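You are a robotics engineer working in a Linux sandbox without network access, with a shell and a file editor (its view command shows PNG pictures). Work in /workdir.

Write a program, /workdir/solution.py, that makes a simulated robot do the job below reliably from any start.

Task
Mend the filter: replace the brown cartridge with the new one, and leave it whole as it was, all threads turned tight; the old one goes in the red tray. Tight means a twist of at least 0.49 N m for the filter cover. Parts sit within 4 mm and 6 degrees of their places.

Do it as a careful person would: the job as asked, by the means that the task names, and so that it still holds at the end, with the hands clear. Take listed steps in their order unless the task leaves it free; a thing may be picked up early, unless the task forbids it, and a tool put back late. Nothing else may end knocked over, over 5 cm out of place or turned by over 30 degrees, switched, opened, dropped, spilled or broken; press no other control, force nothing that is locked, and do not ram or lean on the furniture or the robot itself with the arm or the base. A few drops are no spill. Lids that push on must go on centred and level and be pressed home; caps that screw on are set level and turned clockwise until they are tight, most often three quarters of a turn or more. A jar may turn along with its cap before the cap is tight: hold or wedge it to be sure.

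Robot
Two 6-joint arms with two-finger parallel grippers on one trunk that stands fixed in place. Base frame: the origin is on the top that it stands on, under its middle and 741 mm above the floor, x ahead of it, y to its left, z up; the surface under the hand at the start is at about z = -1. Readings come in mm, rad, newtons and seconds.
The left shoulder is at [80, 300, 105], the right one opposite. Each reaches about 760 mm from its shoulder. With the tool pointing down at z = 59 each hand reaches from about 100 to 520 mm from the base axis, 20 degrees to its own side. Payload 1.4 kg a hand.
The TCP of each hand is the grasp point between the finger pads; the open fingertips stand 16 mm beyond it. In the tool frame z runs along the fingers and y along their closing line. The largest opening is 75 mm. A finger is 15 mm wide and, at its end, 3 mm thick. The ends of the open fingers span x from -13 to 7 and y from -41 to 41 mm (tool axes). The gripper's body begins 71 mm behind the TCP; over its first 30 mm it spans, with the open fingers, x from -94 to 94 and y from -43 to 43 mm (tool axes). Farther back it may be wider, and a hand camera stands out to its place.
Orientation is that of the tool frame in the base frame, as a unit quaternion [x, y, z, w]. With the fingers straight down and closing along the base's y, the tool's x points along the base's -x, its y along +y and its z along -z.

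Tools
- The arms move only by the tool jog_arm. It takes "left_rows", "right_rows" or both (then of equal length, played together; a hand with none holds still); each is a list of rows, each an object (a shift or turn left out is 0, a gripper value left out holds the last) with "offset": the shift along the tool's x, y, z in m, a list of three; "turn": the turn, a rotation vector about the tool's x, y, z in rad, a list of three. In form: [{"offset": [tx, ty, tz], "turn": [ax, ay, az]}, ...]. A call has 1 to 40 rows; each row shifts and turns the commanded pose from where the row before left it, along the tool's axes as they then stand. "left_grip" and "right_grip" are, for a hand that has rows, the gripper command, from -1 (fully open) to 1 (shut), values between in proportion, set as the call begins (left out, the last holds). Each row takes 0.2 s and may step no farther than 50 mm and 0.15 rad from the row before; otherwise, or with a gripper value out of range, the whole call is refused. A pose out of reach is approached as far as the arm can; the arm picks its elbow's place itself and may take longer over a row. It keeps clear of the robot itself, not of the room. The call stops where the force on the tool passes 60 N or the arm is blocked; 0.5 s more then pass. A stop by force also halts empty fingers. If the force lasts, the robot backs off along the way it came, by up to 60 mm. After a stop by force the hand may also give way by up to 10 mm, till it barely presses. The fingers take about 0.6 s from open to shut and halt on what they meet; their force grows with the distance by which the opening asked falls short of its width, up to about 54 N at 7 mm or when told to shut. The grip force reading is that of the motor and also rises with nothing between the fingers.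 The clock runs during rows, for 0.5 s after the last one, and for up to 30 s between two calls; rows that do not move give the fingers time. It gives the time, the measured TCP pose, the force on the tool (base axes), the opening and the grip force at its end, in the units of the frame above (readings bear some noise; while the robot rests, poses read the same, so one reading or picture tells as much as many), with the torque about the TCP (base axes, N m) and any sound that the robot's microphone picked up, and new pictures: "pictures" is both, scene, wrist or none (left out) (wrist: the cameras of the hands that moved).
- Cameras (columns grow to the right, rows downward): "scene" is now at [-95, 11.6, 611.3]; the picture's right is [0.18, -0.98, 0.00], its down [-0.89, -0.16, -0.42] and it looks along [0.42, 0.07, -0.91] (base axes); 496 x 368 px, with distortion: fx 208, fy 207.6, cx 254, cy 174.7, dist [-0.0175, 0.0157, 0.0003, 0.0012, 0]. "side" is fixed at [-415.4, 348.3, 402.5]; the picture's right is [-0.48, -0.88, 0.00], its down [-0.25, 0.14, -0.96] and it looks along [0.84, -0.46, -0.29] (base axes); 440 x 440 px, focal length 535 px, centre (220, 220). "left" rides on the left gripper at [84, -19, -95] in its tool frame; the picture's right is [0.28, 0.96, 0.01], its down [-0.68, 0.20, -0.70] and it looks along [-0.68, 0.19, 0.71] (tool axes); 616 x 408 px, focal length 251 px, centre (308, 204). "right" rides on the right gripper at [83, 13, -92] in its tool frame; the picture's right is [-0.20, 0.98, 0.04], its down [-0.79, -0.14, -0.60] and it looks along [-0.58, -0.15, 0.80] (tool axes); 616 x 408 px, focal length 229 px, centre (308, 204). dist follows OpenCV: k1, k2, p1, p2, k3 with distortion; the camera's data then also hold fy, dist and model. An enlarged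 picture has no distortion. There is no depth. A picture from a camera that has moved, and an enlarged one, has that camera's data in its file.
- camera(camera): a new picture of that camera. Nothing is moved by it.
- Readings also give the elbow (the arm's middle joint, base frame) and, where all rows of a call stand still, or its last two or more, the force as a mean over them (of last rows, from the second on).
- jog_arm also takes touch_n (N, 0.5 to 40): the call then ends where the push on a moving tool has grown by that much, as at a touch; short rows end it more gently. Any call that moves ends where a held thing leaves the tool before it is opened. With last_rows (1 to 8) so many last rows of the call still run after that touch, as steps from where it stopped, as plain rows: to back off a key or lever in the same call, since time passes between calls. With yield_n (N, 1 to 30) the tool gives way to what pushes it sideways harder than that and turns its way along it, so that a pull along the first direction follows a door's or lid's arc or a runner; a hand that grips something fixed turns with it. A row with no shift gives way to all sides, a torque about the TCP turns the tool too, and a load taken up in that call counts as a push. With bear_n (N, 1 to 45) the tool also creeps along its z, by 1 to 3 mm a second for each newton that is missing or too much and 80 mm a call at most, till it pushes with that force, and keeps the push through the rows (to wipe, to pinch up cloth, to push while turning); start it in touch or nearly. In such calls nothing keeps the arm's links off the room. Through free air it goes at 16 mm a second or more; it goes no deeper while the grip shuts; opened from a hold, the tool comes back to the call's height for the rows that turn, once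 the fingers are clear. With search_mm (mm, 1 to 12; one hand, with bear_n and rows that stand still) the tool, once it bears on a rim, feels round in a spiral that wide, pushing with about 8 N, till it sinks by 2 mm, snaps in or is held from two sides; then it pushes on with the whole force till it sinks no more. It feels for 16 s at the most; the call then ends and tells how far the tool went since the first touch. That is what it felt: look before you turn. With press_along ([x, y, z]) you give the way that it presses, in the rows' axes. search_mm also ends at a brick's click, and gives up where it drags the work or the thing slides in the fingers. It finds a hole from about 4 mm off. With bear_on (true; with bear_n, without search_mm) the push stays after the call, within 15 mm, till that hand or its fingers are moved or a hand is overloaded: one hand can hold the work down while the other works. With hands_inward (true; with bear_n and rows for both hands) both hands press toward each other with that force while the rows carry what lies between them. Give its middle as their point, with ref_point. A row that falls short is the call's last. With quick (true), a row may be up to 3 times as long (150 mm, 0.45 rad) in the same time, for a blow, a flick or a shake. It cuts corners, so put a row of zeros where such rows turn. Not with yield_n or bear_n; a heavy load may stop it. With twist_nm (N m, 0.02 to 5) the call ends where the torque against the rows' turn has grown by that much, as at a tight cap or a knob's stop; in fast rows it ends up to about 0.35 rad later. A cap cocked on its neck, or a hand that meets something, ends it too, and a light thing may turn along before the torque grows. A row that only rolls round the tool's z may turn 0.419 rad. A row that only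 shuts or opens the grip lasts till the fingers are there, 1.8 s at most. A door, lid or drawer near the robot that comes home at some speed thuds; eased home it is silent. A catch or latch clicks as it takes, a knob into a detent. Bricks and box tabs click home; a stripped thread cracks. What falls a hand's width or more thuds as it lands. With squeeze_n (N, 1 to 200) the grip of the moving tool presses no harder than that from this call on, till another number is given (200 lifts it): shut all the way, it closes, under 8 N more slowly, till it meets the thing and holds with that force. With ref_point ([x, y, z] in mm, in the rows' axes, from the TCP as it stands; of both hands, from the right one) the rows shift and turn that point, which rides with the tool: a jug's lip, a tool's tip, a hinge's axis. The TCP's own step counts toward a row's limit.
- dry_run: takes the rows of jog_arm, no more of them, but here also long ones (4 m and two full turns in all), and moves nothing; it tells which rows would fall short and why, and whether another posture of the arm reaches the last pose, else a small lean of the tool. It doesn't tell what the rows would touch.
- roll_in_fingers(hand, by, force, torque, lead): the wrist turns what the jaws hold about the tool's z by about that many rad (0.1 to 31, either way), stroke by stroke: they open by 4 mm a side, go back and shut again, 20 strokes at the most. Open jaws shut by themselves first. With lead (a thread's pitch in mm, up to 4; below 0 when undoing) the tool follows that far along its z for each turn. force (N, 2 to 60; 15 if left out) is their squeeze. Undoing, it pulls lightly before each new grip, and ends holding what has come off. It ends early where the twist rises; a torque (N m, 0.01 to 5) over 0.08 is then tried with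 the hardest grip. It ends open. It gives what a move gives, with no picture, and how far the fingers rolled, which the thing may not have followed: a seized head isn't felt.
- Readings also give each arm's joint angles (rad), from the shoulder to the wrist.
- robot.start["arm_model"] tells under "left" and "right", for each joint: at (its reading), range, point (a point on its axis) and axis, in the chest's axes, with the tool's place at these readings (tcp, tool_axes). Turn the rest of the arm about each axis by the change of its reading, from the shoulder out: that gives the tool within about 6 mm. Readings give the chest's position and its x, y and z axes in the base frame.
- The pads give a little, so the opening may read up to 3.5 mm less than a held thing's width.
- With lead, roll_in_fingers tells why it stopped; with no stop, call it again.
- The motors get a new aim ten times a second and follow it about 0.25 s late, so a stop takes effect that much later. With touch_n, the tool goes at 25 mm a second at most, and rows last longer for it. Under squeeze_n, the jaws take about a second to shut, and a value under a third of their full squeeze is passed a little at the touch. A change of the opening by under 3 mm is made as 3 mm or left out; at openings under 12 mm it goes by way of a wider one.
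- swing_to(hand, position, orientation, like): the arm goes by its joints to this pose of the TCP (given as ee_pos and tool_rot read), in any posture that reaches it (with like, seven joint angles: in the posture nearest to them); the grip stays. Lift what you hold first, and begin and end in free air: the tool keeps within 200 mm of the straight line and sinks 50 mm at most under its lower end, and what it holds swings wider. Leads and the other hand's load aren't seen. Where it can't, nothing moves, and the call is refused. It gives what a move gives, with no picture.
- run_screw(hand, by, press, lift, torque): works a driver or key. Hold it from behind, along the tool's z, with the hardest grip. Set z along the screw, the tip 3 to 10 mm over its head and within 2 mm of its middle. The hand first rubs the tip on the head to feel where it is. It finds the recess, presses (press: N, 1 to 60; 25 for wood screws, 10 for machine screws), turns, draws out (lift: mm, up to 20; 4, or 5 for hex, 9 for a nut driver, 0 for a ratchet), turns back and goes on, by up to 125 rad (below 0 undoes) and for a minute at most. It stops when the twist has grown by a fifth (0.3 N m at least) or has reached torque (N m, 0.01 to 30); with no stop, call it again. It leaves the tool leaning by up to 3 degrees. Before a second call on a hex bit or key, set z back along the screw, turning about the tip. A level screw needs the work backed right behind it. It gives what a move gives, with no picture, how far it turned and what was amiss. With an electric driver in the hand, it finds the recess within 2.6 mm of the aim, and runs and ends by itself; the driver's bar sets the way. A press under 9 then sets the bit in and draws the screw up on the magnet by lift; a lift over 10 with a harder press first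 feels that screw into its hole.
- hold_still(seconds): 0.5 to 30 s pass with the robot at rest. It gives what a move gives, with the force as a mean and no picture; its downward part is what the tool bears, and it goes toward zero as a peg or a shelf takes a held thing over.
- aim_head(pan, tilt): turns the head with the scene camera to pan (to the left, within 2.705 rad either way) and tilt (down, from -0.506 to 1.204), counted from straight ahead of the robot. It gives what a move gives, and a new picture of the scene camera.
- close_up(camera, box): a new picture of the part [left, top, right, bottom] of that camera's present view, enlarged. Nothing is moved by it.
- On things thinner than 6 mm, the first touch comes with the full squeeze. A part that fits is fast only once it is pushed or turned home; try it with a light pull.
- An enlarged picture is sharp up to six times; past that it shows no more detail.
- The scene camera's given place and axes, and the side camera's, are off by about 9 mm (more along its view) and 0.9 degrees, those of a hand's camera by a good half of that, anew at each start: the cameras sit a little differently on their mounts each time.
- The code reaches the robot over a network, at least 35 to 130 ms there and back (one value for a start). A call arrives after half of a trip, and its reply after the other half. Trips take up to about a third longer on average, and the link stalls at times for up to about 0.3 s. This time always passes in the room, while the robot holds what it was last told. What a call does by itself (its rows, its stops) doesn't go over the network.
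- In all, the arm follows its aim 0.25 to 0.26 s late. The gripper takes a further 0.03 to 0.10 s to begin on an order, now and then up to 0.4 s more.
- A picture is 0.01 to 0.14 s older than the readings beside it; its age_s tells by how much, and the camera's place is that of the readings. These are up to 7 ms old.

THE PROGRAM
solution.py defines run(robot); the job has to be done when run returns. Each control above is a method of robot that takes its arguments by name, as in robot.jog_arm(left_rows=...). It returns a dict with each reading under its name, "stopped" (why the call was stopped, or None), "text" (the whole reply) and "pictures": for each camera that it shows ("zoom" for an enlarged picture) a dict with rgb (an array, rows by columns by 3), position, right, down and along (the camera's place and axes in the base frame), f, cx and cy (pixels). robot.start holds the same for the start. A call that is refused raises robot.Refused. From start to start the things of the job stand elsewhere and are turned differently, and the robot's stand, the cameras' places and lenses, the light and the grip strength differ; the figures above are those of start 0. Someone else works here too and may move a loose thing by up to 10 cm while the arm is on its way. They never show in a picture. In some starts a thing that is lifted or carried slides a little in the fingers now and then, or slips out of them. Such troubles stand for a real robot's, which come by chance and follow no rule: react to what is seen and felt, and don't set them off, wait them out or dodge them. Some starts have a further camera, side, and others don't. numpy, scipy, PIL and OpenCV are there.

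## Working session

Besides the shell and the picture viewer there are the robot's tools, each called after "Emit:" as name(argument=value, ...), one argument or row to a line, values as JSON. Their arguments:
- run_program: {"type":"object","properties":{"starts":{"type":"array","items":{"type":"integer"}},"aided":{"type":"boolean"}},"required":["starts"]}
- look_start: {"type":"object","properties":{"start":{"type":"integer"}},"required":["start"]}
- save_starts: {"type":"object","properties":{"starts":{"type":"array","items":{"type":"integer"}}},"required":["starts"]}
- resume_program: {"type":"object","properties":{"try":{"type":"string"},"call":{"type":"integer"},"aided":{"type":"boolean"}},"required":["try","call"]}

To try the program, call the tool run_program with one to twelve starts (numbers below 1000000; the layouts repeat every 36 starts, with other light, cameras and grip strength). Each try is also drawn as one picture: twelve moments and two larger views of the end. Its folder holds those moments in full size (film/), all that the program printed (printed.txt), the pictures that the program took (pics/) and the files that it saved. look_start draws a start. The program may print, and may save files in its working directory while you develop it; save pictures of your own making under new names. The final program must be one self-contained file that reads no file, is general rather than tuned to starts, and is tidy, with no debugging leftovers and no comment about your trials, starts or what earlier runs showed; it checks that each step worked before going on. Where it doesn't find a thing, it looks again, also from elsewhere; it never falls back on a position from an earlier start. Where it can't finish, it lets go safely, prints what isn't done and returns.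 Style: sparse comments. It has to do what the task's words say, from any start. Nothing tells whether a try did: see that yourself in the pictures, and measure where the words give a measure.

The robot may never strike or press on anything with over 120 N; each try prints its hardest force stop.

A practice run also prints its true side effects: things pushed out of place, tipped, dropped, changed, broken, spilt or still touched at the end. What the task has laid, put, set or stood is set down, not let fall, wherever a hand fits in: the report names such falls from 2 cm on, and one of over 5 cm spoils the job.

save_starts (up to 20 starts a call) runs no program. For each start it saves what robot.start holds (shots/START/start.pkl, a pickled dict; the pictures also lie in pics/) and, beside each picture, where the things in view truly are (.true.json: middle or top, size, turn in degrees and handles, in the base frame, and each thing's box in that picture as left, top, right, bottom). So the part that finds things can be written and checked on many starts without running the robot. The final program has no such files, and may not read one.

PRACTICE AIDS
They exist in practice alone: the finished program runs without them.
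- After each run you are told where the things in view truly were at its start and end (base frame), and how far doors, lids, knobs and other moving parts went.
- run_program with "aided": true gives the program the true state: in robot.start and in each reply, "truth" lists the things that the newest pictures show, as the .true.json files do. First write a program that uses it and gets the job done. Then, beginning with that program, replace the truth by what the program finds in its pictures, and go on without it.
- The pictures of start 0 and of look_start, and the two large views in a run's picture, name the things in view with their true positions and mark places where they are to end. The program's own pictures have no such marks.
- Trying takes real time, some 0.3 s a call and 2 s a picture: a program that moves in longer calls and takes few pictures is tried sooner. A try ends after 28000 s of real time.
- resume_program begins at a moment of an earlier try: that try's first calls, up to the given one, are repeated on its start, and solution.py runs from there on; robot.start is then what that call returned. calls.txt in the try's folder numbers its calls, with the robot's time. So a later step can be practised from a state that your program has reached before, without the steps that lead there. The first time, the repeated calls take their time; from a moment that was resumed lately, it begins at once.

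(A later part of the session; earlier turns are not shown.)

```bash
cd /workdir && cat src/f_world.py src/e_arm.py
```

```text
# ---------------------------------------------------------------- where things are, and ways between them

class World:
    def __init__(self, robot):
        self.link, self.survey = Link(robot), Survey(robot.start)
        self.arms = [Arm(hand, self.link, self.survey) for hand in ("left", "right")]
        self.base, self.cover, self.plug, self.tray, self.leaflet = Base(), Cover(), Plug(), Tray(), Leaflet()
        self.old, self.new = Cartridge("old cartridge", "brown"), Cartridge("new cartridge", "white", bore=(0, 3))
        self.things = [self.base, self.cover, self.plug, self.old, self.new, self.tray, self.leaflet, Mast()]
        self.greys = {name: View(name, robot.start["pictures"][name]).grey for name in ("left", "right", "scene")}
        self.overview, self.threaded = None, True
        self.variety, self.dice = 0.0, np.random.default_rng(0)

    @property
    def table(self):
        return self.survey.state[2]

    def other(self, arm):
        return self.arms[1 - self.arms.index(arm)]

    def holder(self, part):
        return next((arm for arm in self.arms if arm.load is part), None)

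    def standing(self):
        return [thing for thing in self.things if thing.pose is not None and not self.holder(thing)]

    def stack(self, point):
        """The things that stand under or round a point."""
        return [thing for thing in self.standing() if norm((thing.centre - point)[:2]) < min(thing.radius, 60)]

    def solids_but(self, *things):
        return [(thing.solids, thing.pose) for thing in self.things if not thing.lost and thing not in (*things, self.tray)]

    # -------- pictures

    def view(self, name, picture):
        view = View(name, picture, self.greys[name])
        view.play = next((arm.play for arm in self.arms if arm.hand == name), view.play)
        view.pose = self.survey.camera(view, self.survey.state)
        for arm in self.arms:
            if arm.load:
                arm.load.pose = arm.pose @ arm.grip
            if arm.hand == name:
                view.fingers = [(finger_solids(arm.width) + PALM, view.pose.inverse() @ arm.pose)]
            else:
                view.mask(np.vstack(arm.balls(arm.joints)))
        return view

    def photo(self, name):
        view = self.view(name, self.link.call("camera", camera=name)["pictures"][name])
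        if name == "scene":
            self.overview = view
        return view

    def turn_head(self, pan):
        self.overview = self.view("scene", self.link.call("aim_head", pan=pan, tilt=0.95)["pictures"]["scene"])

    def close_up(self, centre, radius):
        wide = self.overview
        wide.pose = self.survey.camera(wide, self.survey.state)
        half = wide.size / 2 * np.clip(2 * radius * wide.scale(centre) / wide.size[1], 1 / 6, 1)
        uv = np.clip(wide.project(centre), half, wide.size - half)
        return self.view("scene", self.link.call("close_up", camera="scene", box=np.r_[uv - half, uv + half].tolist())["pictures"]["zoom"])

    def match(self, thing, view, guess, doubt, pivot=None):
        rest = doubt, thing.middle if pivot is None else pivot, self.solids_but(thing)
        fit, least = Fit([view], thing.solids, guess, *rest), 0.6
        if thing is self.cover and not self.holder(thing) and fit.quality > 0.3 and (thing.lost or fit.quality < 0.75):
            spun = Fit([view], thing.solids, best_spin([view], thing.solids, fit.pose), *rest)
            fit, least = spun if thing.lost or spun.quality > fit.quality + 0.05 else fit, 0.5
        return fit if fit.quality > least and fit.length > min(1.5 * thing.extent, 300) else None

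    # -------- calibration

    def learn(self, view, place, fit, pivot, play=np.zeros(6)):
        seen = self.survey.update(view, place, fit, pivot, play)
        base = self.survey.base(self.survey.state)
        shift = base.p - self.base.pose.p
        for thing in self.standing():
            if thing.solids:
                thing.pose = thing.pose.shifted(shift)
        self.base.pose = base
        return seen

    def register(self, view):
        """Corrects the view and its arm by the filter's base, and by the cover while that is on its thread."""
        survey, base, cover = self.survey, self.base, self.cover
        fit = self.match(base, view, base.pose, survey.doubt(view, survey.base, base.middle))
        if fit:
            self.learn(view, survey.base, fit, base.middle)
        if self.threaded:
            seat = base.pose.inverse() @ cover.pose

            def place(state):
                return survey.base(state) @ seat

            fit = self.match(cover, view, cover.pose, survey.doubt(view, place, cover.middle) + [0, 1, 0, 0.1])
            if fit:
                seen = self.learn(view, place, fit, cover.middle, [0.3, 0.3, 2, 0.002, 0.002, 0.2])
                cover.pose = Pose([*base.pose.p[:2], seen.p[2]], about(UP, seen.yaw))
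        return fit is not None

    def register_whole(self, view):
        parts, pivot = (self.base, self.cover, self.plug, self.old), 90 * UP
        solids = self.base.solids + raised(COLLAR + CAP, self.cover.pose.p[2] - self.table) + raised(self.old.solids, CARTRIDGE_SEAT)
        doubt, others = self.survey.doubt(view, self.survey.base, pivot), self.solids_but(*parts)
        for tilt in ([0, 0, 0], [1, 0, 0], [-1, 0, 0], [0, 1, 0], [0, -1, 0]):
            guess = self.base.pose.turned(1.5 * doubt[2] * np.array(tilt), self.base.pose(pivot))
            fit = Fit([view], solids, guess, doubt, pivot, others)
            if fit.quality > 0.62 and fit.length > 400:
                self.learn(view, self.survey.base, fit, pivot, [1.5, 1.5, 1.5, 0.01, 0.01, 0.02])
                return True
        return False

    def register_fingers(self, arm, view):
        view.fingers = []
        fit = Fit([view], finger_solids(arm.width), arm.pose, [5, 5, 0.008, 0.006], np.zeros(3), [(PALM, arm.pose)])
        if fit.quality > 0.7:
            self.survey.update(view, lambda state: self.survey.tool(view, state), fit, np.zeros(3))
        view.fingers = [(finger_solids(arm.width) + PALM, view.pose.inverse() @ arm.pose)]

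    def find_filter(self):
        shape = SOCKET + raised(COLLAR + CAP, COVER_SHUT) + raised(self.old.solids, CARTRIDGE_SEAT)
        for guess in itertools.islice(candidates(self.photo("scene"), shape, [Pose()]), 3):
            view = self.close_up(guess(90 * UP), 130)
            fit = Fit([view], shape, guess, [10, 10, 0.015, 0], 90 * UP)
            if fit.quality > 0.45:
                self.survey.state[Survey.BASE] = [*fit.pose.p[:2], 0, best_spin([view], PLATE, fit.pose, [(shape, fit.pose)]).yaw]
                self.base.pose = self.survey.base(self.survey.state)
                self.old.pose = self.base.pose.raised(CARTRIDGE_SEAT)
                self.plug.pose = self.old.pose.raised(PLUG_SEAT)
                handle = best_spin([view], CAP + HANDLE, fit.pose.raised(COVER_SHUT))
                self.cover.pose = Pose(self.base.pose(COVER_SHUT * UP), about(UP, handle.yaw))
                self.base.lost = self.old.lost = self.plug.lost = self.cover.lost = False
                if self.register_whole(view):
                    self.register(view)
                return True
        return False

    # -------- loose things

    def behind_leaflet(self, point, view):
        if self.leaflet.lost:
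            return False
        board = self.leaflet.pose
        return self.leaflet.solids[0].hits(board.inverse()(point[None]), unit(view.pose.p - point[None]) @ board.R, 0, 2000)[0]

    def hidden(self, thing):
        view = self.overview
        whole, rest = (Outline(view, thing.solids, thing.pose, others, 4.0) for others in ((), self.solids_but(thing)))
        return len(rest.points) == 0 or view.shows(rest.points).sum() < 0.6 * len(whole.points)

    def find(self, thing, camera="scene", hints=()):
        """Looks for a thing where it was, where it may well be, and then all over the table."""
        view = self.photo(camera)
        if thing.pose is not None and (self.confirm(thing, thing.pose, view) or not thing.lost and self.hidden(thing)):
            return True
        thing.lost = True
        if any(self.confirm(thing, hint, view) for hint in hints):
            return True
        for rests in (thing.upright, thing.fallen):
            guesses = candidates(view, thing.solids, [rest.raised(self.table) for rest in rests])
            guesses = (guess for guess in guesses if not self.behind_leaflet(guess(thing.middle), view))
            if any(self.confirm(thing, guess, view) for guess in itertools.islice(guesses, 4)):
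                return True
        return False

    def confirm(self, thing, guess, view):
        if view.name == "scene":
            view = self.close_up(guess(thing.middle), thing.extent + 30)
        doubt = [5, 1, 0.01, 0.08] if guess.tilt < 0.2 else [5, 2, 0.12, 0.15]
        fit = self.match(thing, view, guess, doubt)
        if fit:
            thing.pose, thing.lost = fit.pose, False
        return fit is not None

    def viewpoint(self, arm, target, height, swing=0.0, room=20):
        """A posture from which the hand's camera sees a column of that height, if there is one."""
        turn, lean, back, z = grid(np.arange(-60, 61, 15) * DEG, np.arange(15, 56, 10) * DEG, range(70, 220, 35), range(150, 290, 30)).T
        azimuth = arm.heading(target) + turn
        tools = Pose(target - back[:, None] * about(UP, azimuth)[..., 0], aim(azimuth, lean)).raised(z)
        seen = (tools @ arm.lens).inverse()(target + rings((70, 0), (50, height))[::2])
        cut = np.maximum(np.abs(seen[..., :2]) / np.maximum(seen[..., 2:], 1) - [1.0, 0.66], 0).sum(axis=(1, 2))
        q = arm.chain.inverse(tools)
        cost = self.strain(arm, q, room=room) + 100 * cut + 25 * np.abs(turn - swing) + norm(seen).mean(axis=1) / 10
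        return q[cost.argmin()] if np.isfinite(cost.min()) else None

    def free_spots(self, arm, part):
        """Bare places on the table for a part, best first."""
        view = self.overview
        spots = grid(range(110, 460, 20), range(-400, 401, 20), [self.table])
        patch = spots[:, None] + rings((part.radius + 15, 0), (part.radius / 2, 0))
        light, tint = (View.sample(view.maps[name], view.project(patch)) for name in ("light", "tint"))
        doubt = 3 * (~view.shows(patch)).mean(axis=1) + 3 * tint.mean(axis=1) + 2 * np.maximum(np.ptp(light, axis=1) - 0.3, 0)
        column = spots[:, None] + np.outer([0, 1, 2], part.middle)
        room = np.min([thing.gap(column).min(axis=1) for thing in self.standing() if thing is not part], axis=0) - part.radius
        lanes = [thing.pose.p - 130 * unit((thing.pose.p - start) * [1, 1, 0]) for thing in (self.base, self.new, self.tray)
                 for start in (view.pose.p, *(one.foot for one in self.arms)) if norm((thing.pose.p - start)[:2]) < 520]
        lane = norm((spots[:, None] - lanes)[..., :2]).min(axis=1) - part.radius
        feet = np.array([norm((spots - one.foot)[:, :2]) for one in (arm, self.other(arm))])
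        stretched = np.clip((norm((self.base.pose.p - arm.foot)[:2]) - 460) / 80, 0, 1)
        cost = (doubt + np.maximum(70 - room, 0) / 40 + np.maximum(70 - lane, 0) * part.middle[2] / 5000
                + [1, stretched] @ ((feet - 290) / 130) ** 2 + norm(spots - self.base.pose.p) / 600)
        usable = (room > 20) & (feet.min(axis=0) > 120 + part.radius)
        return spots[usable][np.argsort(cost[usable])]

    # -------- planning

    def gaps(self, arm, q, width=None, ignore=(), loaded=False):
        """For each posture, the distances to the table, the robot and each thing."""
        base, upper, fore, wrist, hand = arm.balls(q, width)
        if loaded:
            hand = np.concatenate([hand, carried(arm.chain.forward(q) @ arm.grip, np.pad(arm.load.corners, ((0, 0), (0, 1))))], axis=-2)
        balls, other = np.concatenate([upper, fore, wrist, hand], axis=-2), self.other(arm)
        own = np.concatenate([base, upper], axis=-2)[..., None, :]
        gaps = [(balls[..., 2] - balls[..., 3]).min(axis=-1) - self.table,
                between(balls, np.vstack(other.balls(other.joints))) - 15,
                (norm(hand[..., None, :, :3] - own[..., :3]) - hand[..., None, :, 3] - own[..., 3]).min(axis=(-1, -2))]
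        gaps += [(thing.gap(balls[..., :3]) - balls[..., 3]).min(axis=-1) for thing in self.standing() if thing not in ignore]
        return np.stack(gaps, axis=-1)

    @staticmethod
    def crowding(gaps):
        return np.sum((np.maximum(45 - gaps, 0) / 12) ** 3, axis=-1)

    def strain(self, arm, q, width=None, ignore=(), room=4):
        """How awkward these postures are: infinite where the arm cannot go, and shuffled a little after a mishap."""
        slack = arm.slack(q)
        cost, able = np.full(slack.shape, np.inf), slack > 0
        if able.any():
            gaps = self.gaps(arm, q[able], width, ignore)
            cramp = (np.maximum(0.2 - slack[able], 0) / 0.07) ** 3 + 3 * q[able][:, 5] ** 2
            cost[able] = np.where(gaps.min(axis=-1) > room, self.crowding(gaps) + cramp, np.inf)
        return cost + self.variety * self.dice.random(cost.shape)

    def route(self, arm, goal):
        """Joint waypoints to a posture: the cheapest way through postures above and beside the direct one."""
        chain, start, loaded = arm.chain, arm.joints, arm.load is not None
        share, out, up = grid(np.linspace(0, 1, 5), [-130, -60, 0, 70], [0, 40, 90, 150, 210]).T
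        direct = chain.forward(start + np.outer(share, goal - start))
        nodes = chain.inverse(direct.shifted(out[:, None] * about(UP, arm.heading(direct.p))[..., 0]).raised(up))
        nodes = np.clip(nodes, chain.low + 0.12, chain.high - 0.12)
        nodes = np.vstack([start, goal, nodes[arm.slack(nodes) > 0]])
        gaps = self.gaps(arm, nodes, loaded=loaded)
        least = np.minimum(gaps[:2].min(axis=0), 10) - 3
        nodes = nodes[np.all(gaps > least, axis=1)]
        cost = norm((nodes[:, None] - nodes) * arm.LEVERS) + 30
        checked = np.eye(len(nodes), dtype=bool)
        while True:
            total, before = dijkstra(np.where(checked, cost, cost * (1 + checked.sum() / 300)), indices=1, return_predecessors=True)
            if not np.isfinite(total[0]):
                raise Trouble(f"the {arm.hand} arm finds no free way")
            way = [0]
            while way[-1] != 1:
                way.append(before[way[-1]])
            fresh = [(a, b) for a, b in itertools.pairwise(way) if not checked[a, b]]
            if not fresh:
                return nodes[way[1:]]
            for a, b in fresh:
                q = np.linspace(nodes[a], nodes[b], int(cost[a, b] / 18) + 2)
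                gaps = self.gaps(arm, q, loaded=loaded)
                passable = np.all(gaps > least) and arm.slack(q).min() > min(arm.slack(start), 0) - 0.01
                cost[a, b] = cost[b, a] = cost[a, b] * (1 + self.crowding(gaps).mean()) if passable else np.inf
                checked[a, b] = checked[b, a] = True

    def travel(self, arm, goal):
        if norm((goal - arm.joints) * arm.LEVERS) > 10:
            arm.follow(self.route(arm, goal), 28 if arm.load else 42)


# ---------------------------------------------------------------- moving an arm

class Trouble(Exception):
    """A step did not work out."""


def tool_reading(readings, hand):
    return Pose(readings[hand + "_ee_pos"], Rotation.from_quat(readings[hand + "_tool_rot"]).as_matrix())


def beads(a, b, radius, end_radius=None):
    ends = np.r_[a, radius], np.r_[b, end_radius or radius]
    return np.linspace(*ends, int(norm(ends[1] - ends[0]) / max(1.2 * radius, 18)) + 2)


def carried(pose, balls):
    centres = pose(balls[:, :3])
    return np.concatenate([centres, np.broadcast_to(balls[:, 3:], centres.shape[:-1] + (1,))], axis=-1)


def between(balls, others):
    square = dot(balls[..., :3], balls[..., :3])[..., None] - 2 * balls[..., :3] @ others[:, :3].T + dot(others[:, :3], others[:, :3])
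    return (np.sqrt(np.abs(square)) - others[:, 3] - balls[..., 3:]).min(axis=(-1, -2))


class Link:
    def __init__(self, robot):
        self.robot, self.readings = robot, dict(robot.start)

    def call(self, name, **arguments):
        try:
            reply = getattr(self.robot, name)(**arguments)
        except self.robot.Refused as refusal:
            raise Trouble(f"{name} was refused: {refusal}") from refusal
        self.readings.update(reply)
        return reply


class Arm:
    """One arm, in corrected joint angles. Its commands lead by the joints' friction, backlash and sag."""

    FRICTION = np.array([0.43, 0.14, 1.15, 1.3, 1.0, 0.85]) * DEG
    FRICTION_PER_REACH = np.array([0, 0.00295, 0, 0, 0, 0]) * DEG
    BACKLASH = np.array([0.2, 0.03, 0.03, 0.07, 0.16, 0.11]) * DEG
    STIFFNESS = np.array([75, 75, 75, 10, 10, 10]) * 1000.0
    LEVERS = np.array([350, 350, 300, 200, 170, 120])
    OPEN = 75.0

    def __init__(self, hand, link, survey):
        self.hand, self.link, self.survey, self.chain = hand, link, survey, survey.chains[hand]
        self.foot, self.lens = self.chain.points[0], survey.mounts[hand]
        self.command, self.in_step, self.shut = tool_reading(link.readings, hand), True, False
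        self.drag, self.play, self.trim = np.zeros(6), np.zeros(6), np.zeros((2, 6))
        self.load = self.grip = None
        self.faults = 0
        foot, shoulder, elbow, pitch, wrist = self.chain.points[:5]
        crest = elbow + 55 * np.cross(unit(pitch - elbow), self.chain.axes[1])
        motor = wrist - 55 * self.chain.axes[4] * np.sign(self.chain.axes[4] @ self.chain.tool.R[:, 0])
        self.limbs = [beads(foot - 25 * UP, shoulder, 46), beads(shoulder, elbow, 40, 46), beads(crest, pitch, 42, 38), beads(wrist, motor, 38)]
        self.rest = self.chain.inverse(Pose(self.foot * [1, 1, 0] + [240, 0, 300], aim(0.0, 55 * DEG)))

    def reading(self, name):
        return self.link.readings[f"{self.hand}_{name}"]

    @property
    def width(self):
        return self.reading("gripper_width")

    @property
    def gripping(self):
        return self.shut and self.width > 6

    @property
    def joints(self):
        return self.chain.inverse(tool_reading(self.link.readings, self.hand)) + self.survey.offsets(self.hand) - self.play

    @property
    def pose(self):
        return self.chain.forward(self.joints)

    def heading(self, point):
        return bearing(point - self.foot)

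    def reach(self, q):
        return norm((self.chain.links(q)[3](self.chain.points[4]) - self.foot)[..., :2])

    def slack(self, q):
        """How far these postures are from the joint limits and from singular ones (rad)."""
        limits = np.minimum(self.chain.margin(q) - 0.02, self.chain.margin(q - self.survey.offsets(self.hand)) - 0.04)
        return np.min([limits, (self.reach(q) - 60) / 300, np.sin(q[..., 4]) - 0.3, (q[..., 2] - 0.55) / 2], axis=0)

    def reaches(self, poses):
        return self.slack(self.chain.inverse(poses)).min() > min(self.slack(self.joints), 0) - 0.03

    def hand_balls(self, width):
        camera = self.lens([0, 0, -13])
        balls = [beads((-44, 0, -95), (-44, 0, -135), 32), beads((-15, 0, -130), camera, 9), [np.r_[camera, 22]],
                 beads((-14, -26, -78), (-14, 26, -78), 20), beads((-72, -22, -88), (-72, 22, -88), 26)]
        for side in (-1, 1):
            y = side * (width / 2 + 2)
            balls += [beads((3, y, 13), (-5, y + 16 * side, -54), 3, 16), beads((-3, y, 13), (-40, y + 6 * side, -40), 3, 10),
                      beads((-50, y + 12 * side, -54), (-80, y + 14 * side, -60), 15)]
        return np.vstack(balls)

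    def balls(self, q, width=None):
        """Balls that cover the base, the three links and the hand."""
        links = self.chain.links(q)
        hand = carried(links[5] @ self.chain.tool, self.hand_balls(width or self.width))
        return [carried(link, limb) for link, limb in zip(links, self.limbs)] + [hand]

    def directions(self):
        return (1 + np.outer([1, -1], self.drag)) / 2

    def lead(self, q, push):
        """How far the command has to lie beyond a posture, for the hand to get there and push down with that force."""
        rise = (self.chain.forward(q + 1e-3 * np.eye(6)).p[:, 2] - self.chain.forward(q).p[2]) / 1e-3
        sag = ((self.load.weight if self.load else 0) - push) * rise / self.STIFFNESS
        friction = self.FRICTION + self.FRICTION_PER_REACH * self.reach(q) + self.BACKLASH
        return sag + self.drag * friction + np.sum(self.directions() * self.trim, axis=0)

    def resync(self):
        """Sets the robot's commanded pose to the measured one; stops and twist limits shift it."""
        here = tool_reading(self.link.readings, self.hand)
        with contextlib.suppress(Trouble):
            self.link.call("swing_to", hand=self.hand, position=list(self.reading("ee_pos")),
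                           orientation=list(self.reading("tool_rot")), like=list(self.reading("joint angles")))
            self.in_step = False
        if not self.in_step:
            self.command, self.in_step, self.drag = here, True, np.zeros(6)

    def jog(self, aims, still=1, **options):
        """Moves the command through these joint angles. Returns why it stopped early, if it did."""
        if not self.in_step:
            self.resync()
        rows = []
        for q in aims:
            goal = self.chain.forward(np.clip(q - self.survey.offsets(self.hand), self.chain.low + 0.01, self.chain.high - 0.01))
            step = self.command.inverse() @ goal
            turn = rotvec(step.R)
            n = int(max(norm(step.p) / 48, norm(turn) / 0.145)) + 1
            rows += [{"offset": (step.p @ rot(turn * k / n) / n / 1000).tolist(), "turn": (turn / n).tolist()} for k in range(n)]
            self.command = goal
        rows += [{}] * still
        for k in range(0, len(rows), 40):
            self.in_step = False
            reply = self.link.call("jog_arm", **{self.hand + "_rows": rows[k:k + 40]}, **options)
            if reply["stopped"] or "out of reach" in reply["text"]:
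                return reply["stopped"] or "out of reach"
            self.in_step = True
        return None

    def follow(self, waypoints, pace, free=True, push=0.0, **options):
        """Goes through joint waypoints at up to pace mm a row. In free air it has to arrive, and learns from its miss."""
        if not self.in_step:
            self.resync()
        corners = np.vstack([self.joints, waypoints])
        along = np.r_[0, np.cumsum(norm(np.diff(corners, axis=0) * self.LEVERS) + 1e-6)]
        eased = (1 - np.cos(np.linspace(0, np.pi, int(1.3 * along[-1] / pace) + 2))) / 2
        path = np.column_stack([np.interp(eased * along[-1], along, column) for column in corners.T])
        aims = []
        for q, step in zip(path[1:], np.diff(path, axis=0)):
            self.drag = np.clip(self.drag + step / (0.12 * DEG), -1, 1)
            aims.append(q + self.lead(q, push))
        self.survey.drift(self.hand, along[-1] / 300)
        stopped = self.jog(aims, **options)
        for step in np.diff(path + np.outer(eased, self.joints - path[-1]), axis=0):
            self.play = np.clip(self.play + step, -self.BACKLASH, self.BACKLASH)
        if self.load and not self.gripping:
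            raise Trouble(f"the {self.load.name} slipped out of the {self.hand} hand")
        if free:
            if stopped or norm(self.pose.p - self.chain.forward(path[-1]).p) > 22:
                raise Trouble(f"the {self.hand} arm fell short: {stopped or 'held up'}")
            self.trim += 0.5 * self.directions() * np.clip(path[-1] - self.joints, -DEG, DEG)
            self.trim = np.clip(self.trim, -1.2 * DEG, 1.2 * DEG)

    def move(self, goal, pace=12, **options):
        start = self.pose
        step = np.outer(np.linspace(0, 1, 7)[1:], start.step_to(goal))
        line = start.turned(step[:, 3:], start.p).shifted(step[:, :3])
        if not self.reaches(line):
            raise Trouble(f"the {self.hand} arm cannot reach that far")
        self.follow(self.chain.inverse(line), pace, **options)

    def settle(self, goal, tolerance=1.5):
        for _ in range(4):
            miss = self.pose.step_to(goal, self.grip.p if self.load else np.zeros(3))
            if norm(miss[:3]) < tolerance and norm(miss[3:]) < 0.5 * DEG * tolerance:
                break
            self.move(goal)

    def relax(self):
        self.jog([self.joints + self.play], still=0)
        self.resync()

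    def fingers(self, width, squeeze=200):
        self.shut = width == 0
        self.jog([], still=3, squeeze_n=squeeze, **{self.hand + "_grip": 1 - 2 * min(width / self.OPEN, 1)})
```

```bash
cd /workdir && cat src/b_vision.py src/c_parts.py
```

```text
# ---------------------------------------------------------------- matching solids to pictures

def squash(x):
    return 0.5 + 0.5 * np.tanh(x)


def camera_pose(picture):
    return Pose(picture["position"], rot(rotvec(np.column_stack([picture[k] for k in ("right", "down", "along")]))))


class View:
    """An undistorted picture, its camera, and how well each pixel matches each paint."""

    def __init__(self, name, picture, grey=None):
        rgb = np.asarray(picture["rgb"])
        self.name, self.size = name, np.array(rgb.shape[1::-1])
        self.pose = self.told = camera_pose(picture)
        self.f, self.centre = float(picture["f"]), np.array([picture["cx"], picture["cy"]], float) - 0.5
        if picture.get("dist") is not None:
            ideal = np.array([[self.f, 0, self.centre[0]], [0, self.f, self.centre[1]], [0, 0, 1]])
            real = ideal.copy()
            real[1, 1] = picture.get("fy", self.f)
            maps = cv2.initUndistortRectifyMap(real, np.array(picture["dist"], float), None, ideal, rgb.shape[1::-1], cv2.CV_32FC1)
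            rgb = cv2.remap(rgb, *maps, cv2.INTER_LINEAR, borderMode=cv2.BORDER_REPLICATE)
        self.rgb = cv2.GaussianBlur(rgb.astype(np.float32), (0, 0), 0.7) + 4
        self.robot_depth = np.full(rgb.shape[:2], 5000, np.float32)
        self.fingers, self.play = [], np.zeros(6)
        self.grey = self.table_colour() if grey is None else grey
        self.maps = self.classify()

    def table_colour(self):
        uv = self.project(grid(range(20, 480, 8), range(-480, 480, 8), [0]))
        colours = self.sample(self.rgb, uv[self.inside(uv)])
        tint = colours.max(axis=1) / colours.min(axis=1)
        colours = colours[tint <= max(1.45, np.percentile(tint, 25))]
        return np.median(colours / colours.mean(axis=1, keepdims=True), axis=0) * np.median(colours)

    def classify(self):
        r, g, b = np.log(self.rgb / self.grey).transpose(2, 0, 1)
        light = np.log(self.rgb.mean(axis=2) / self.grey.mean())
        tint = squash((np.hypot(r - g, g - b) - 0.22) / 0.07)
        hue, glare = np.arctan2(r - g, g - b), squash((self.rgb[..., 0] - 235) / 15)
        return {
            "light": light,
            "tint": tint,
            "blue": squash((b - r - 0.32) / 0.2),
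            "yellow": squash((g - b - 0.2 + 0.15 * glare) / 0.1) * squash((0.36 + 0.5 * glare - np.abs(hue - 0.3)) / 0.12),
            "brown": squash((r - g - 0.14) / 0.08) * squash((0.56 - (r - g)) / 0.12) * squash((0.42 - np.abs(hue - 0.95)) / 0.15),
            "red": squash((r - g - 0.22) / 0.12) * squash((hue - 0.8) / 0.2),
            "white": (light - 0.6 * tint) / 0.25,
            "dark": (-light - 0.4 * tint) / 0.5,
        }

    def project(self, points):
        local = (points - self.pose.p) @ self.pose.R
        return self.centre + self.f * local[..., :2] / np.maximum(local[..., 2:], 1.0)

    def depth(self, points):
        return np.maximum((points - self.pose.p) @ self.pose.axis, 1.0)

    def scale(self, points):
        return self.f / self.depth(points)

    def inside(self, uv, border=3):
        return np.all((uv >= border) & (uv <= self.size - 1 - border), axis=-1)

    def shows(self, points):
        uv = self.project(points)
        return self.inside(uv) & (self.depth(points) < self.sample(self.robot_depth, uv))

    @staticmethod
    def sample(image, uv):
        if uv.size == 0:
            return np.zeros(uv.shape[:-1] + image.shape[2:], np.float32)
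        places = uv.reshape(-1, uv.shape[-2], 2).astype(np.float32)
        return cv2.remap(image, places, None, cv2.INTER_LINEAR, borderMode=cv2.BORDER_REPLICATE).reshape(uv.shape[:-1] + image.shape[2:])

    def mask(self, balls):
        depth = self.depth(balls[:, :3])
        for k in np.argsort(-depth)[:np.sum(depth > 60)]:
            centre = np.round(self.project(balls[k, :3])).astype(int).tolist()
            cv2.circle(self.robot_depth, centre, int(self.f * balls[k, 3] / depth[k]) + 1, depth[k], -1)


class Lathe:
    """A solid of revolution. The profile (r, z) runs out along the bottom, up, and in along the top.

    bore: the corners that show as the rim of a dark hole.
    """

    def __init__(self, profile, paint, bore=()):
        self.profile, self.paint, self.bore = np.array(profile, float), paint, bore
        self.step = np.roll(self.profile, -1, axis=0) - self.profile
        self.normal = unit(self.step[:, ::-1] * [1, -1])

    def raised(self, height):
        return Lathe(self.profile + [0, height], self.paint, self.bore)

    def contour(self, eye, gap):
        """Yields points, tangents and outward directions of the outline seen from eye."""
        def spin(rz, phi):
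            return np.stack(np.broadcast_arrays(rz[..., 0] * np.cos(phi), rz[..., 0] * np.sin(phi), rz[..., 1]), axis=-1)

        radial = np.array([1.0, 0.0])
        for k, (corner, step, normal) in enumerate(zip(self.profile, self.step, self.normal)):
            before = self.normal[k - 1]
            if corner[0] > 0 and before @ step < 0:
                phi = np.linspace(0, 2 * np.pi, int(2 * np.pi * corner[0] / gap) + 4, endpoint=False)
                points, out = spin(corner, phi), spin(before + normal, phi)
                facing = [dot(spin(n, phi), eye - points) > 0 for n in (before, normal)]
                keep = facing[0] != facing[1]
                if k in self.bore:
                    keep, out = facing[int(abs(normal[1]) > abs(before[1]))], spin(-radial, phi)
                yield points[keep], spin(radial, phi + np.pi / 2)[keep], out[keep]
            if normal[0] > 0.05:
                cos = (corner[0] - normal[1] * (eye[2] - corner[1]) / normal[0]) / (norm(eye[:2]) + 1e-9)
                if abs(cos) < 1:
                    n = int(norm(step) / gap) + 1
                    along = corner + np.outer((np.arange(n) + 0.5) / n, step)
                    for side in (-1, 1):
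                        phi = np.full(n, bearing(eye) + side * np.arccos(cos))
                        yield spin(along, phi), spin(unit(step), phi), spin(normal, phi)

    def hits(self, points, rays, near, far):
        """Which rays meet the solid at a distance between near and far."""
        (nr, nz), level = self.normal.T, dot(self.normal, self.profile)
        pz, dz = level - nz * points[:, 2:], -nz * rays[:, 2:]
        pp, pd, dd = (dot(a[:, :2], b[:, :2])[:, None] for a, b in ((points, points), (points, rays), (rays, rays)))
        a, b, c = nr ** 2 * dd - dz ** 2, nr ** 2 * pd - pz * dz, nr ** 2 * pp - pz ** 2
        a = np.where(np.abs(a) < 1e-12, 1e-12, a)
        square = np.where(np.abs(nr) < 1e-6, 0, b * b - a * c)
        met = np.zeros(len(points), bool)
        for sign in (-1, 1):
            t = (-b + sign * np.sqrt(np.maximum(square, 0))) / a
            radius = np.sqrt(np.maximum(pp + 2 * t * pd + t * t * dd, 0))
            rz = np.stack([radius, points[:, 2:] + t * rays[:, 2:]], axis=-1) - self.profile
            share = dot(rz, self.step) / dot(self.step, self.step)
            on = (square >= 0) & (share >= 0) & (share <= 1) & (np.abs(dot(rz, self.normal)) < 0.01)
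            met |= np.any(on & (t > near) & (t < np.reshape(far, (-1, 1))), axis=1)
        return met


class Hull:
    """A convex solid, grown by a rounding radius."""

    def __init__(self, corners, paint, radius=0.0):
        self.corners, self.paint, self.radius = np.array(corners, float), paint, radius
        hull = ConvexHull(self.corners)
        self.planes = hull.equations
        self.edges = np.array([(*np.delete(face, i), k, other) for k, face in enumerate(hull.simplices)
                               for i, other in enumerate(hull.neighbors[k]) if k < other])

    def raised(self, height):
        return Hull(self.corners + height * UP, self.paint, self.radius)

    def contour(self, eye, gap):
        facing = self.planes @ np.r_[eye, 1] > self.radius
        i, j, face, other = self.edges[facing[self.edges[:, 2]] != facing[self.edges[:, 3]]].T
        step = self.corners[j] - self.corners[i]
        out = unit(np.cross(step, eye - self.corners[i]))
        out *= np.sign(dot(out, self.planes[face, :3] + self.planes[other, :3]))[:, None]
        for corner, step, out in zip(self.corners[i], step, out):
            n = int(norm(step) / gap) + 1
            points = corner + np.outer((np.arange(n) + 0.5) / n, step) + self.radius * out
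            yield points, np.tile(unit(step), (n, 1)), np.tile(out, (n, 1))

    def hits(self, points, rays, near, far):
        rate = rays @ self.planes[:, :3].T
        rate = np.where(np.abs(rate) < 1e-9, 1e-9, rate)
        t = (0.55 * self.radius - points @ self.planes[:, :3].T - self.planes[:, 3]) / rate
        enter, leave = np.where(rate < 0, t, -np.inf).max(axis=1), np.where(rate > 0, t, np.inf).min(axis=1)
        return np.maximum(enter, near) < np.minimum(leave, far)


class Outline:
    """The outline of some solids at a pose in one view, less what they and other solids hide."""

    def __init__(self, view, solids, pose, others=(), gap=2.0):
        eye = pose.inverse()(view.pose.p)
        pieces = [(*piece, np.full(len(piece[0]), solid.paint)) for solid in solids for piece in solid.contour(eye, gap)]
        points, tangent, out, paint = map(np.concatenate, zip(*pieces))
        points, tangent, out = pose(points), tangent @ pose.R.T, out @ pose.R.T
        sight, far = unit(view.pose.p - points), norm(view.pose.p - points)
        seen, plain = paint != "none", np.zeros(len(points), bool)
        for group, at in [(solids, pose), *others, *((group, view.pose @ at) for group, at in view.fingers)]:
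            local, rays = at.inverse()(points + 0.05 * out), sight @ at.R
            for solid in group:
                seen &= ~solid.hits(local, rays, 0.7, far)
                alike = seen & (paint == solid.paint)
                plain[alike] |= solid.hits(local[alike], -rays[alike], 0.7, 400)
        seen &= ~(plain & (paint == "dark"))
        uv = view.project(points)
        normal = unit(view.project(points + 0.1 * tangent) - uv)[:, ::-1] * [1, -1]
        normal *= np.sign(dot(normal, view.project(points + 0.1 * out) - uv))[:, None]
        self.view, self.points, self.uv, self.normal = view, points[seen], uv[seen], normal[seen]
        self.paint, self.plain = paint[seen], plain[seen]

    def contrast(self, uv, reach):
        """How much the picture on both sides of these spots looks like this outline (up to 1)."""
        maps, score = self.view.maps, np.zeros(uv.shape[:-1], np.float32)
        for paint in np.unique(self.paint):
            k = self.paint == paint
            sides = uv[..., k, :] - reach * self.normal[k], uv[..., k, :] + reach * self.normal[k]
            inner, outer = (View.sample(maps[paint], side) for side in sides)
            if paint == "dark":
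                score[..., k] = np.tanh(inner - outer)
            elif paint == "white":
                step = np.tanh(inner - outer)
                score[..., k] = np.maximum(step, -0.5 * step) * squash(inner + 2.5)
            else:
                shade = np.subtract(*(View.sample(maps["light"], side) for side in sides))
                shade = 0.6 * np.minimum(inner, outer) * np.tanh(np.abs(shade) / 0.2)
                score[..., k] = inner - outer + shade * np.where(self.plain[k], 1, 0.4)
        return score

    def scores(self, shifts, reach_mm):
        if len(self.points) < 10:
            return np.zeros(len(shifts))
        view, points = self.view, self.points + shifts[:, None]
        shown = view.shows(points)
        score = self.contrast(view.project(points), max(1.2, reach_mm * view.scale(self.points.mean(axis=0))))
        return (score * shown).sum(axis=1) / np.maximum(shown.sum(axis=1), 0.75 * len(self.points))

    def edges(self, reach):
        """The distance along each normal to the best edge within reach pixels, and its strength."""
        d = np.arange(-np.ceil(reach) - 0.5, np.ceil(reach) + 1, 0.5)
        line = self.uv + d[:, None, None] * self.normal
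        side = self.normal[:, ::-1] * [1, -1]
        inner, outer = (sum(View.sample(self.view.rgb, line + a * self.normal + s * side) for s in (-1, 0, 1)) for a in (-0.7, 0.7))
        slope, match = norm(outer - inner), self.contrast(line[1:-1], 2)
        low, mid, high = slope[:-2], slope[1:-1], slope[2:]
        worth = (mid > low) * (mid >= high) * match * np.sqrt(mid) * np.exp(-0.7 * (d[1:-1, None] / reach) ** 2)
        best = worth.argmax(axis=0), np.arange(len(self.points))
        low, mid, high = low[best], mid[best], high[best]
        offset = d[1:-1][best[0]] + 0.25 * np.clip((high - low) / (2 * mid - low - high + 1e-6), -1, 1)
        return offset, np.clip(match[best], 0, 1) * (worth[best] > 0)


class Fit:
    """The pose near a guess at which solids match the edges in some views.

    doubt: the standard deviations of the guess: level shift, height, tilt and turn, the last two about the pivot.
    quality is the share of the visible outline that lies on fitting edges, length is that part in mm.
    """

    def __init__(self, views, solids, guess, doubt, pivot, others=()):
        level, height, tilt, turn = np.maximum(doubt, 1e-4)
        spread = np.diag(np.square([level, level, height, tilt, tilt, turn]))
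        spread[3:, 3:] += turn ** 2 * np.outer(guess.axis, guess.axis)
        prior = np.linalg.inv(spread)
        outlines = [Outline(view, solids, guess, others, 5.0) for view in views]
        self.pose = guess.shifted(self.best_shift(outlines, np.minimum(3 * np.array([level, level, height]), 63)))
        self.quality, self.length, self.information = 0.0, 0.0, np.zeros((6, 6))
        reach_mm = 6.0
        for _ in range(16):
            centre = self.pose(pivot)
            rows = [self.measure(Outline(view, solids, self.pose, others), centre, reach_mm) for view in views]
            slopes, offset, weight, agreed = map(np.concatenate, zip(*rows))
            self.quality, self.length = agreed.sum() / max(len(agreed), 30), 2.0 * agreed.sum()
            self.information = (slopes.T * weight) @ slopes
            step = np.linalg.solve(self.information + prior, slopes.T @ (weight * offset) - prior @ guess.step_to(self.pose, pivot))
            self.pose = self.pose.turned(step[3:], centre).shifted(step[:3])
            if norm(step[:3]) + 60 * norm(step[3:]) < 0.2 * reach_mm:
                if reach_mm < 1.5:
                    break
                reach_mm *= 0.6

    @staticmethod
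    def best_shift(outlines, span):
        best, scale = np.zeros(3), span + 1
        for step in (7.0, 3.0):
            shifts = best + grid(*(np.arange(-(s // step), s // step + 1) * step for s in span))
            score = sum(outline.scores(shifts, 0.6 * step) for outline in outlines)
            best, span = shifts[np.argmax(score - 0.04 * norm(shifts / scale) ** 2)], np.minimum(span, 1.3 * step)
        return best

    @staticmethod
    def measure(outline, centre, reach_mm):
        view, points = outline.view, outline.points
        reach = np.clip(reach_mm * view.scale(centre), 2, 20)
        offset, strength = outline.edges(reach)
        slope = np.stack([dot(view.project(points + 0.1 * e) - outline.uv, outline.normal) / 0.1 for e in np.eye(3)], axis=1)
        noise = max(0.6, 0.25 * reach)
        weight = np.minimum(strength / 0.5, 1) / (1 + (offset / noise) ** 2) ** 2 / 2.4 ** 2
        rows = np.hstack([slope, np.cross(points - centre, slope)]), offset, weight, (strength > 0.12) & (np.abs(offset) < 2 * noise)
        shown = view.shows(points)
        return [row[shown] for row in rows]


def best_spin(views, solids, pose, others=()):
    spun = pose @ Pose(R=about(UP, np.arange(0, 180, 7.5) * DEG))
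    scores = [sum(Outline(view, solids, one, others, 3.0).scores(np.zeros((1, 3)), 2.5)[0] for view in views) for one in spun]
    return spun[int(np.argmax(scores))]


def candidates(view, solids, rests):
    """Yields the rests, shifted over the table, that match well: best first, and well apart."""
    shifts = grid(np.arange(-37.5, 40, 5), np.arange(-37.5, 40, 5), [0])
    found = []
    for rest in rests:
        for block in grid([120, 360, 600], range(-360, 361, 240), [0]):
            outline = Outline(view, solids, rest.shifted(block), gap=7.0)
            for tile in grid([-80, 0, 80], [-80, 0, 80], [0]):
                found.append((outline.scores(tile + shifts[::3], 8).max(), rest.shifted(block + tile)))
    tiles, found = sorted(found, key=lambda entry: -entry[0])[:60], []
    for _, pose in tiles:
        scores = Outline(view, solids, pose, gap=6.0).scores(shifts, 4)
        found.append((scores.max(), pose.shifted(shifts[scores.argmax()])))
    given = []
    for score, pose in sorted(found, key=lambda entry: -entry[0]):
        if score > 0.1 and all(norm(pose.p - other.p) > 25 for other in given):
            given.append(pose)
            yield pose


# ---------------------------------------------------------------- the things

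CARTRIDGE_SEAT = 20.0
PLUG_SEAT = 115.0
COVER_SHUT, COVER_LOOSE = 30.5, 40.5
TRAY_FLOOR = 4.0
PITCH = 4.0


def box(x, y, low, high):
    return grid([-x, x], [-y, y], [low, high])


def rings(*profile):
    circle = about(UP, np.arange(12) * 30 * DEG)[..., 0]
    return np.vstack([1.03 * r * circle + z * UP for r, z in profile])


def rounded_square(half, radius, z):
    quarter, arc = (grid(range(4), np.linspace(0, 1, 4)) * np.pi / 2).T
    return (np.sqrt(2) * (half - radius) * about(UP, quarter + np.pi / 4) + radius * about(UP, quarter + arc))[..., 0] + z * UP


def raised(solids, height):
    return [solid.raised(height) for solid in solids]


def spins(stop, step):
    return Pose(R=about(UP, np.arange(0, stop, step) * DEG))


def tipped(height, tilt, stop, step):
    return list(spins(stop, step) @ Pose(height * UP, about([0, 1, 0], tilt * DEG)))


def holds(tip_height, leans):
    """Tool poses in a part's frame with the lowest corners of the fingers at that height, close to its axis."""
    lean = np.array(leans) * DEG
    corner = aim(0.0, lean) @ [6, 0, 16]
    return list(Pose(tip_height * UP - corner * [0.8, 0, 1], aim(0.0, lean)))


def finger_solids(width):
    levels = [(-5.5, 6.1, 2.8, 16), (-27.5, 7, 7.15, -11.7), (-45, 8, 16.3, -36)]
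    solids = []
    for side in (-1, 1):
        cuts = [[(x, side * (width / 2 + y), z) for x, y in ((a, 0), (b, 0), (b, t), (a, t / 2))] for a, b, t, z in levels]
        solids += [Hull(cuts[0] + cuts[1], "dark"), Hull(cuts[1] + cuts[2], "dark")]
    return solids


PALM = [Hull(grid([-60, 9], [-70, 70], [-75, -34]), "none")]
PLATE = [Hull(box(79, 61, 1, 5), "dark", 1)]
SOCKET = [Lathe([(0, 6), (56, 6), (56, 24), (52.3, 30), (42.6, 30), (42.6, 41.8), (41.2, 44.4), (34.4, 44.4), (34.4, 20), (0, 20)], "blue")]
COLLAR = [Lathe([(44.6, 0), (49.4, 0), (49.4, 18.5), (43, 30), (36.1, 30), (44.6, 20)], "blue")]
CAP = [Lathe([(0, 135), (41, 135), (41, 137), (38, 140), (0, 140)], "blue"), Lathe([(0, 133), (39, 133), (39, 135), (0, 135)], "none")]
HANDLE = [Hull(box(26.75, 5, 142, 158.8), "blue", 3)]


class Thing:
    """Something on the table. Its frame lies in the middle of its foot."""

    fallen = ()

    def __init__(self, name, solids, corners, upright=(Pose(),)):
        self.name, self.solids, self.corners, self.upright = name, solids, corners, list(upright)
        self.planes = np.unique(ConvexHull(corners).equations.round(4), axis=0)
        self.middle = corners[:, 2].max() / 2 * UP
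        self.radius, self.extent = norm(corners[:, :2]).max(), norm(corners - self.middle).max()
        self.pose = self.origin = None
        self.lost = True

    @property
    def centre(self):
        return self.pose(self.middle)

    @property
    def top(self):
        return self.pose(self.corners)[:, 2].max()

    def gap(self, points):
        normals = self.pose.R @ self.planes[:, :3].T
        return ((points - self.pose.p) @ normals + self.planes[:, 3]).max(axis=-1)


class Cartridge(Thing):
    fallen = tipped(27.5, 90, 180, 12)
    holds, best_lean, squeeze, weight = holds(88, range(25, 76, 10)) + holds(106, [85, 92]), 45 * DEG, 45, 0.7
    sides = [(end @ spin, 55.0) for end in (Pose(), Pose(125 * UP, np.diag([1, -1, -1]))) for spin in spins(360, 15)]

    def __init__(self, name, paint, bore=()):
        tube = Lathe([(14, 0), (27.5, 0), (27.5, 125), (14, 125)], paint, bore)
        super().__init__(name, [tube], rings(*((27.5, z) for z in np.linspace(0, 125, 4))))


class Plug(Thing):
    fallen = tipped(3.8, 25, 360, 60) + tipped(27.4, 146, 360, 45) + tipped(27, 180, 1, 1)
    holds, best_lean, squeeze, weight = holds(16.5, [25, 35, 45]), 35 * DEG, 45, 0.1
    sides = [(spin, 18.0) for spin in spins(360, 15)]

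    def __init__(self):
        profile = [(0, 0), (9, 0), (13, 10), (30, 10), (30, 13), (9, 13), (9, 27), (0, 27)]
        super().__init__("guide plug", [Lathe(profile, "yellow")], rings((9, 0), (30, 11.5), (9, 27)))


class Cover(Thing):
    fallen = tipped(50, 94, 360, 10)
    holds, best_lean, squeeze, weight = holds(144, [40, 45, 50, 55, 60, 65, 78, 90]), 52 * DEG, 200, 2.0
    sides = list(zip(spins(360, 90), [16.0, 59.5] * 2))

    def __init__(self):
        super().__init__("cover", COLLAR + CAP + HANDLE, rings((49, 0), (49, 20), (44, 60), (42, 100), (41, 138), (30, 162)))


class Base(Thing):
    def __init__(self):
        super().__init__("filter", PLATE + SOCKET, np.vstack([box(80, 62, 0, 6), box(80, 6, 0, 22), rings((55, 28), (42, 44))]))


class Tray(Thing):
    def __init__(self):
        shell = Hull(np.vstack([rounded_square(73, 16, 3), rounded_square(79, 19, 35)]), "red", 1.5)
        super().__init__("red tray", [shell], box(80, 80, 0, 35), spins(90, 10))


class Leaflet(Thing):
    def __init__(self):
        face = np.vstack([grid([-92, -89], [-211, 211], [0]), grid([52, 55], [-211, 211], [267])])
        stand = np.vstack([face, box(96, 211, 0, 3), grid([75], [-211, 211], [267])])
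        super().__init__("leaflet", [Hull(face, "white")], stand, Pose(R=about(UP, np.arange(-45, 46, 5) * DEG)))


class Mast(Thing):
    def __init__(self):
        super().__init__("mast", [], np.vstack([rings((56, 0), (55, 100)), rings((37, 560)) - [160, 0, 0]]))
        self.pose = Pose()
```

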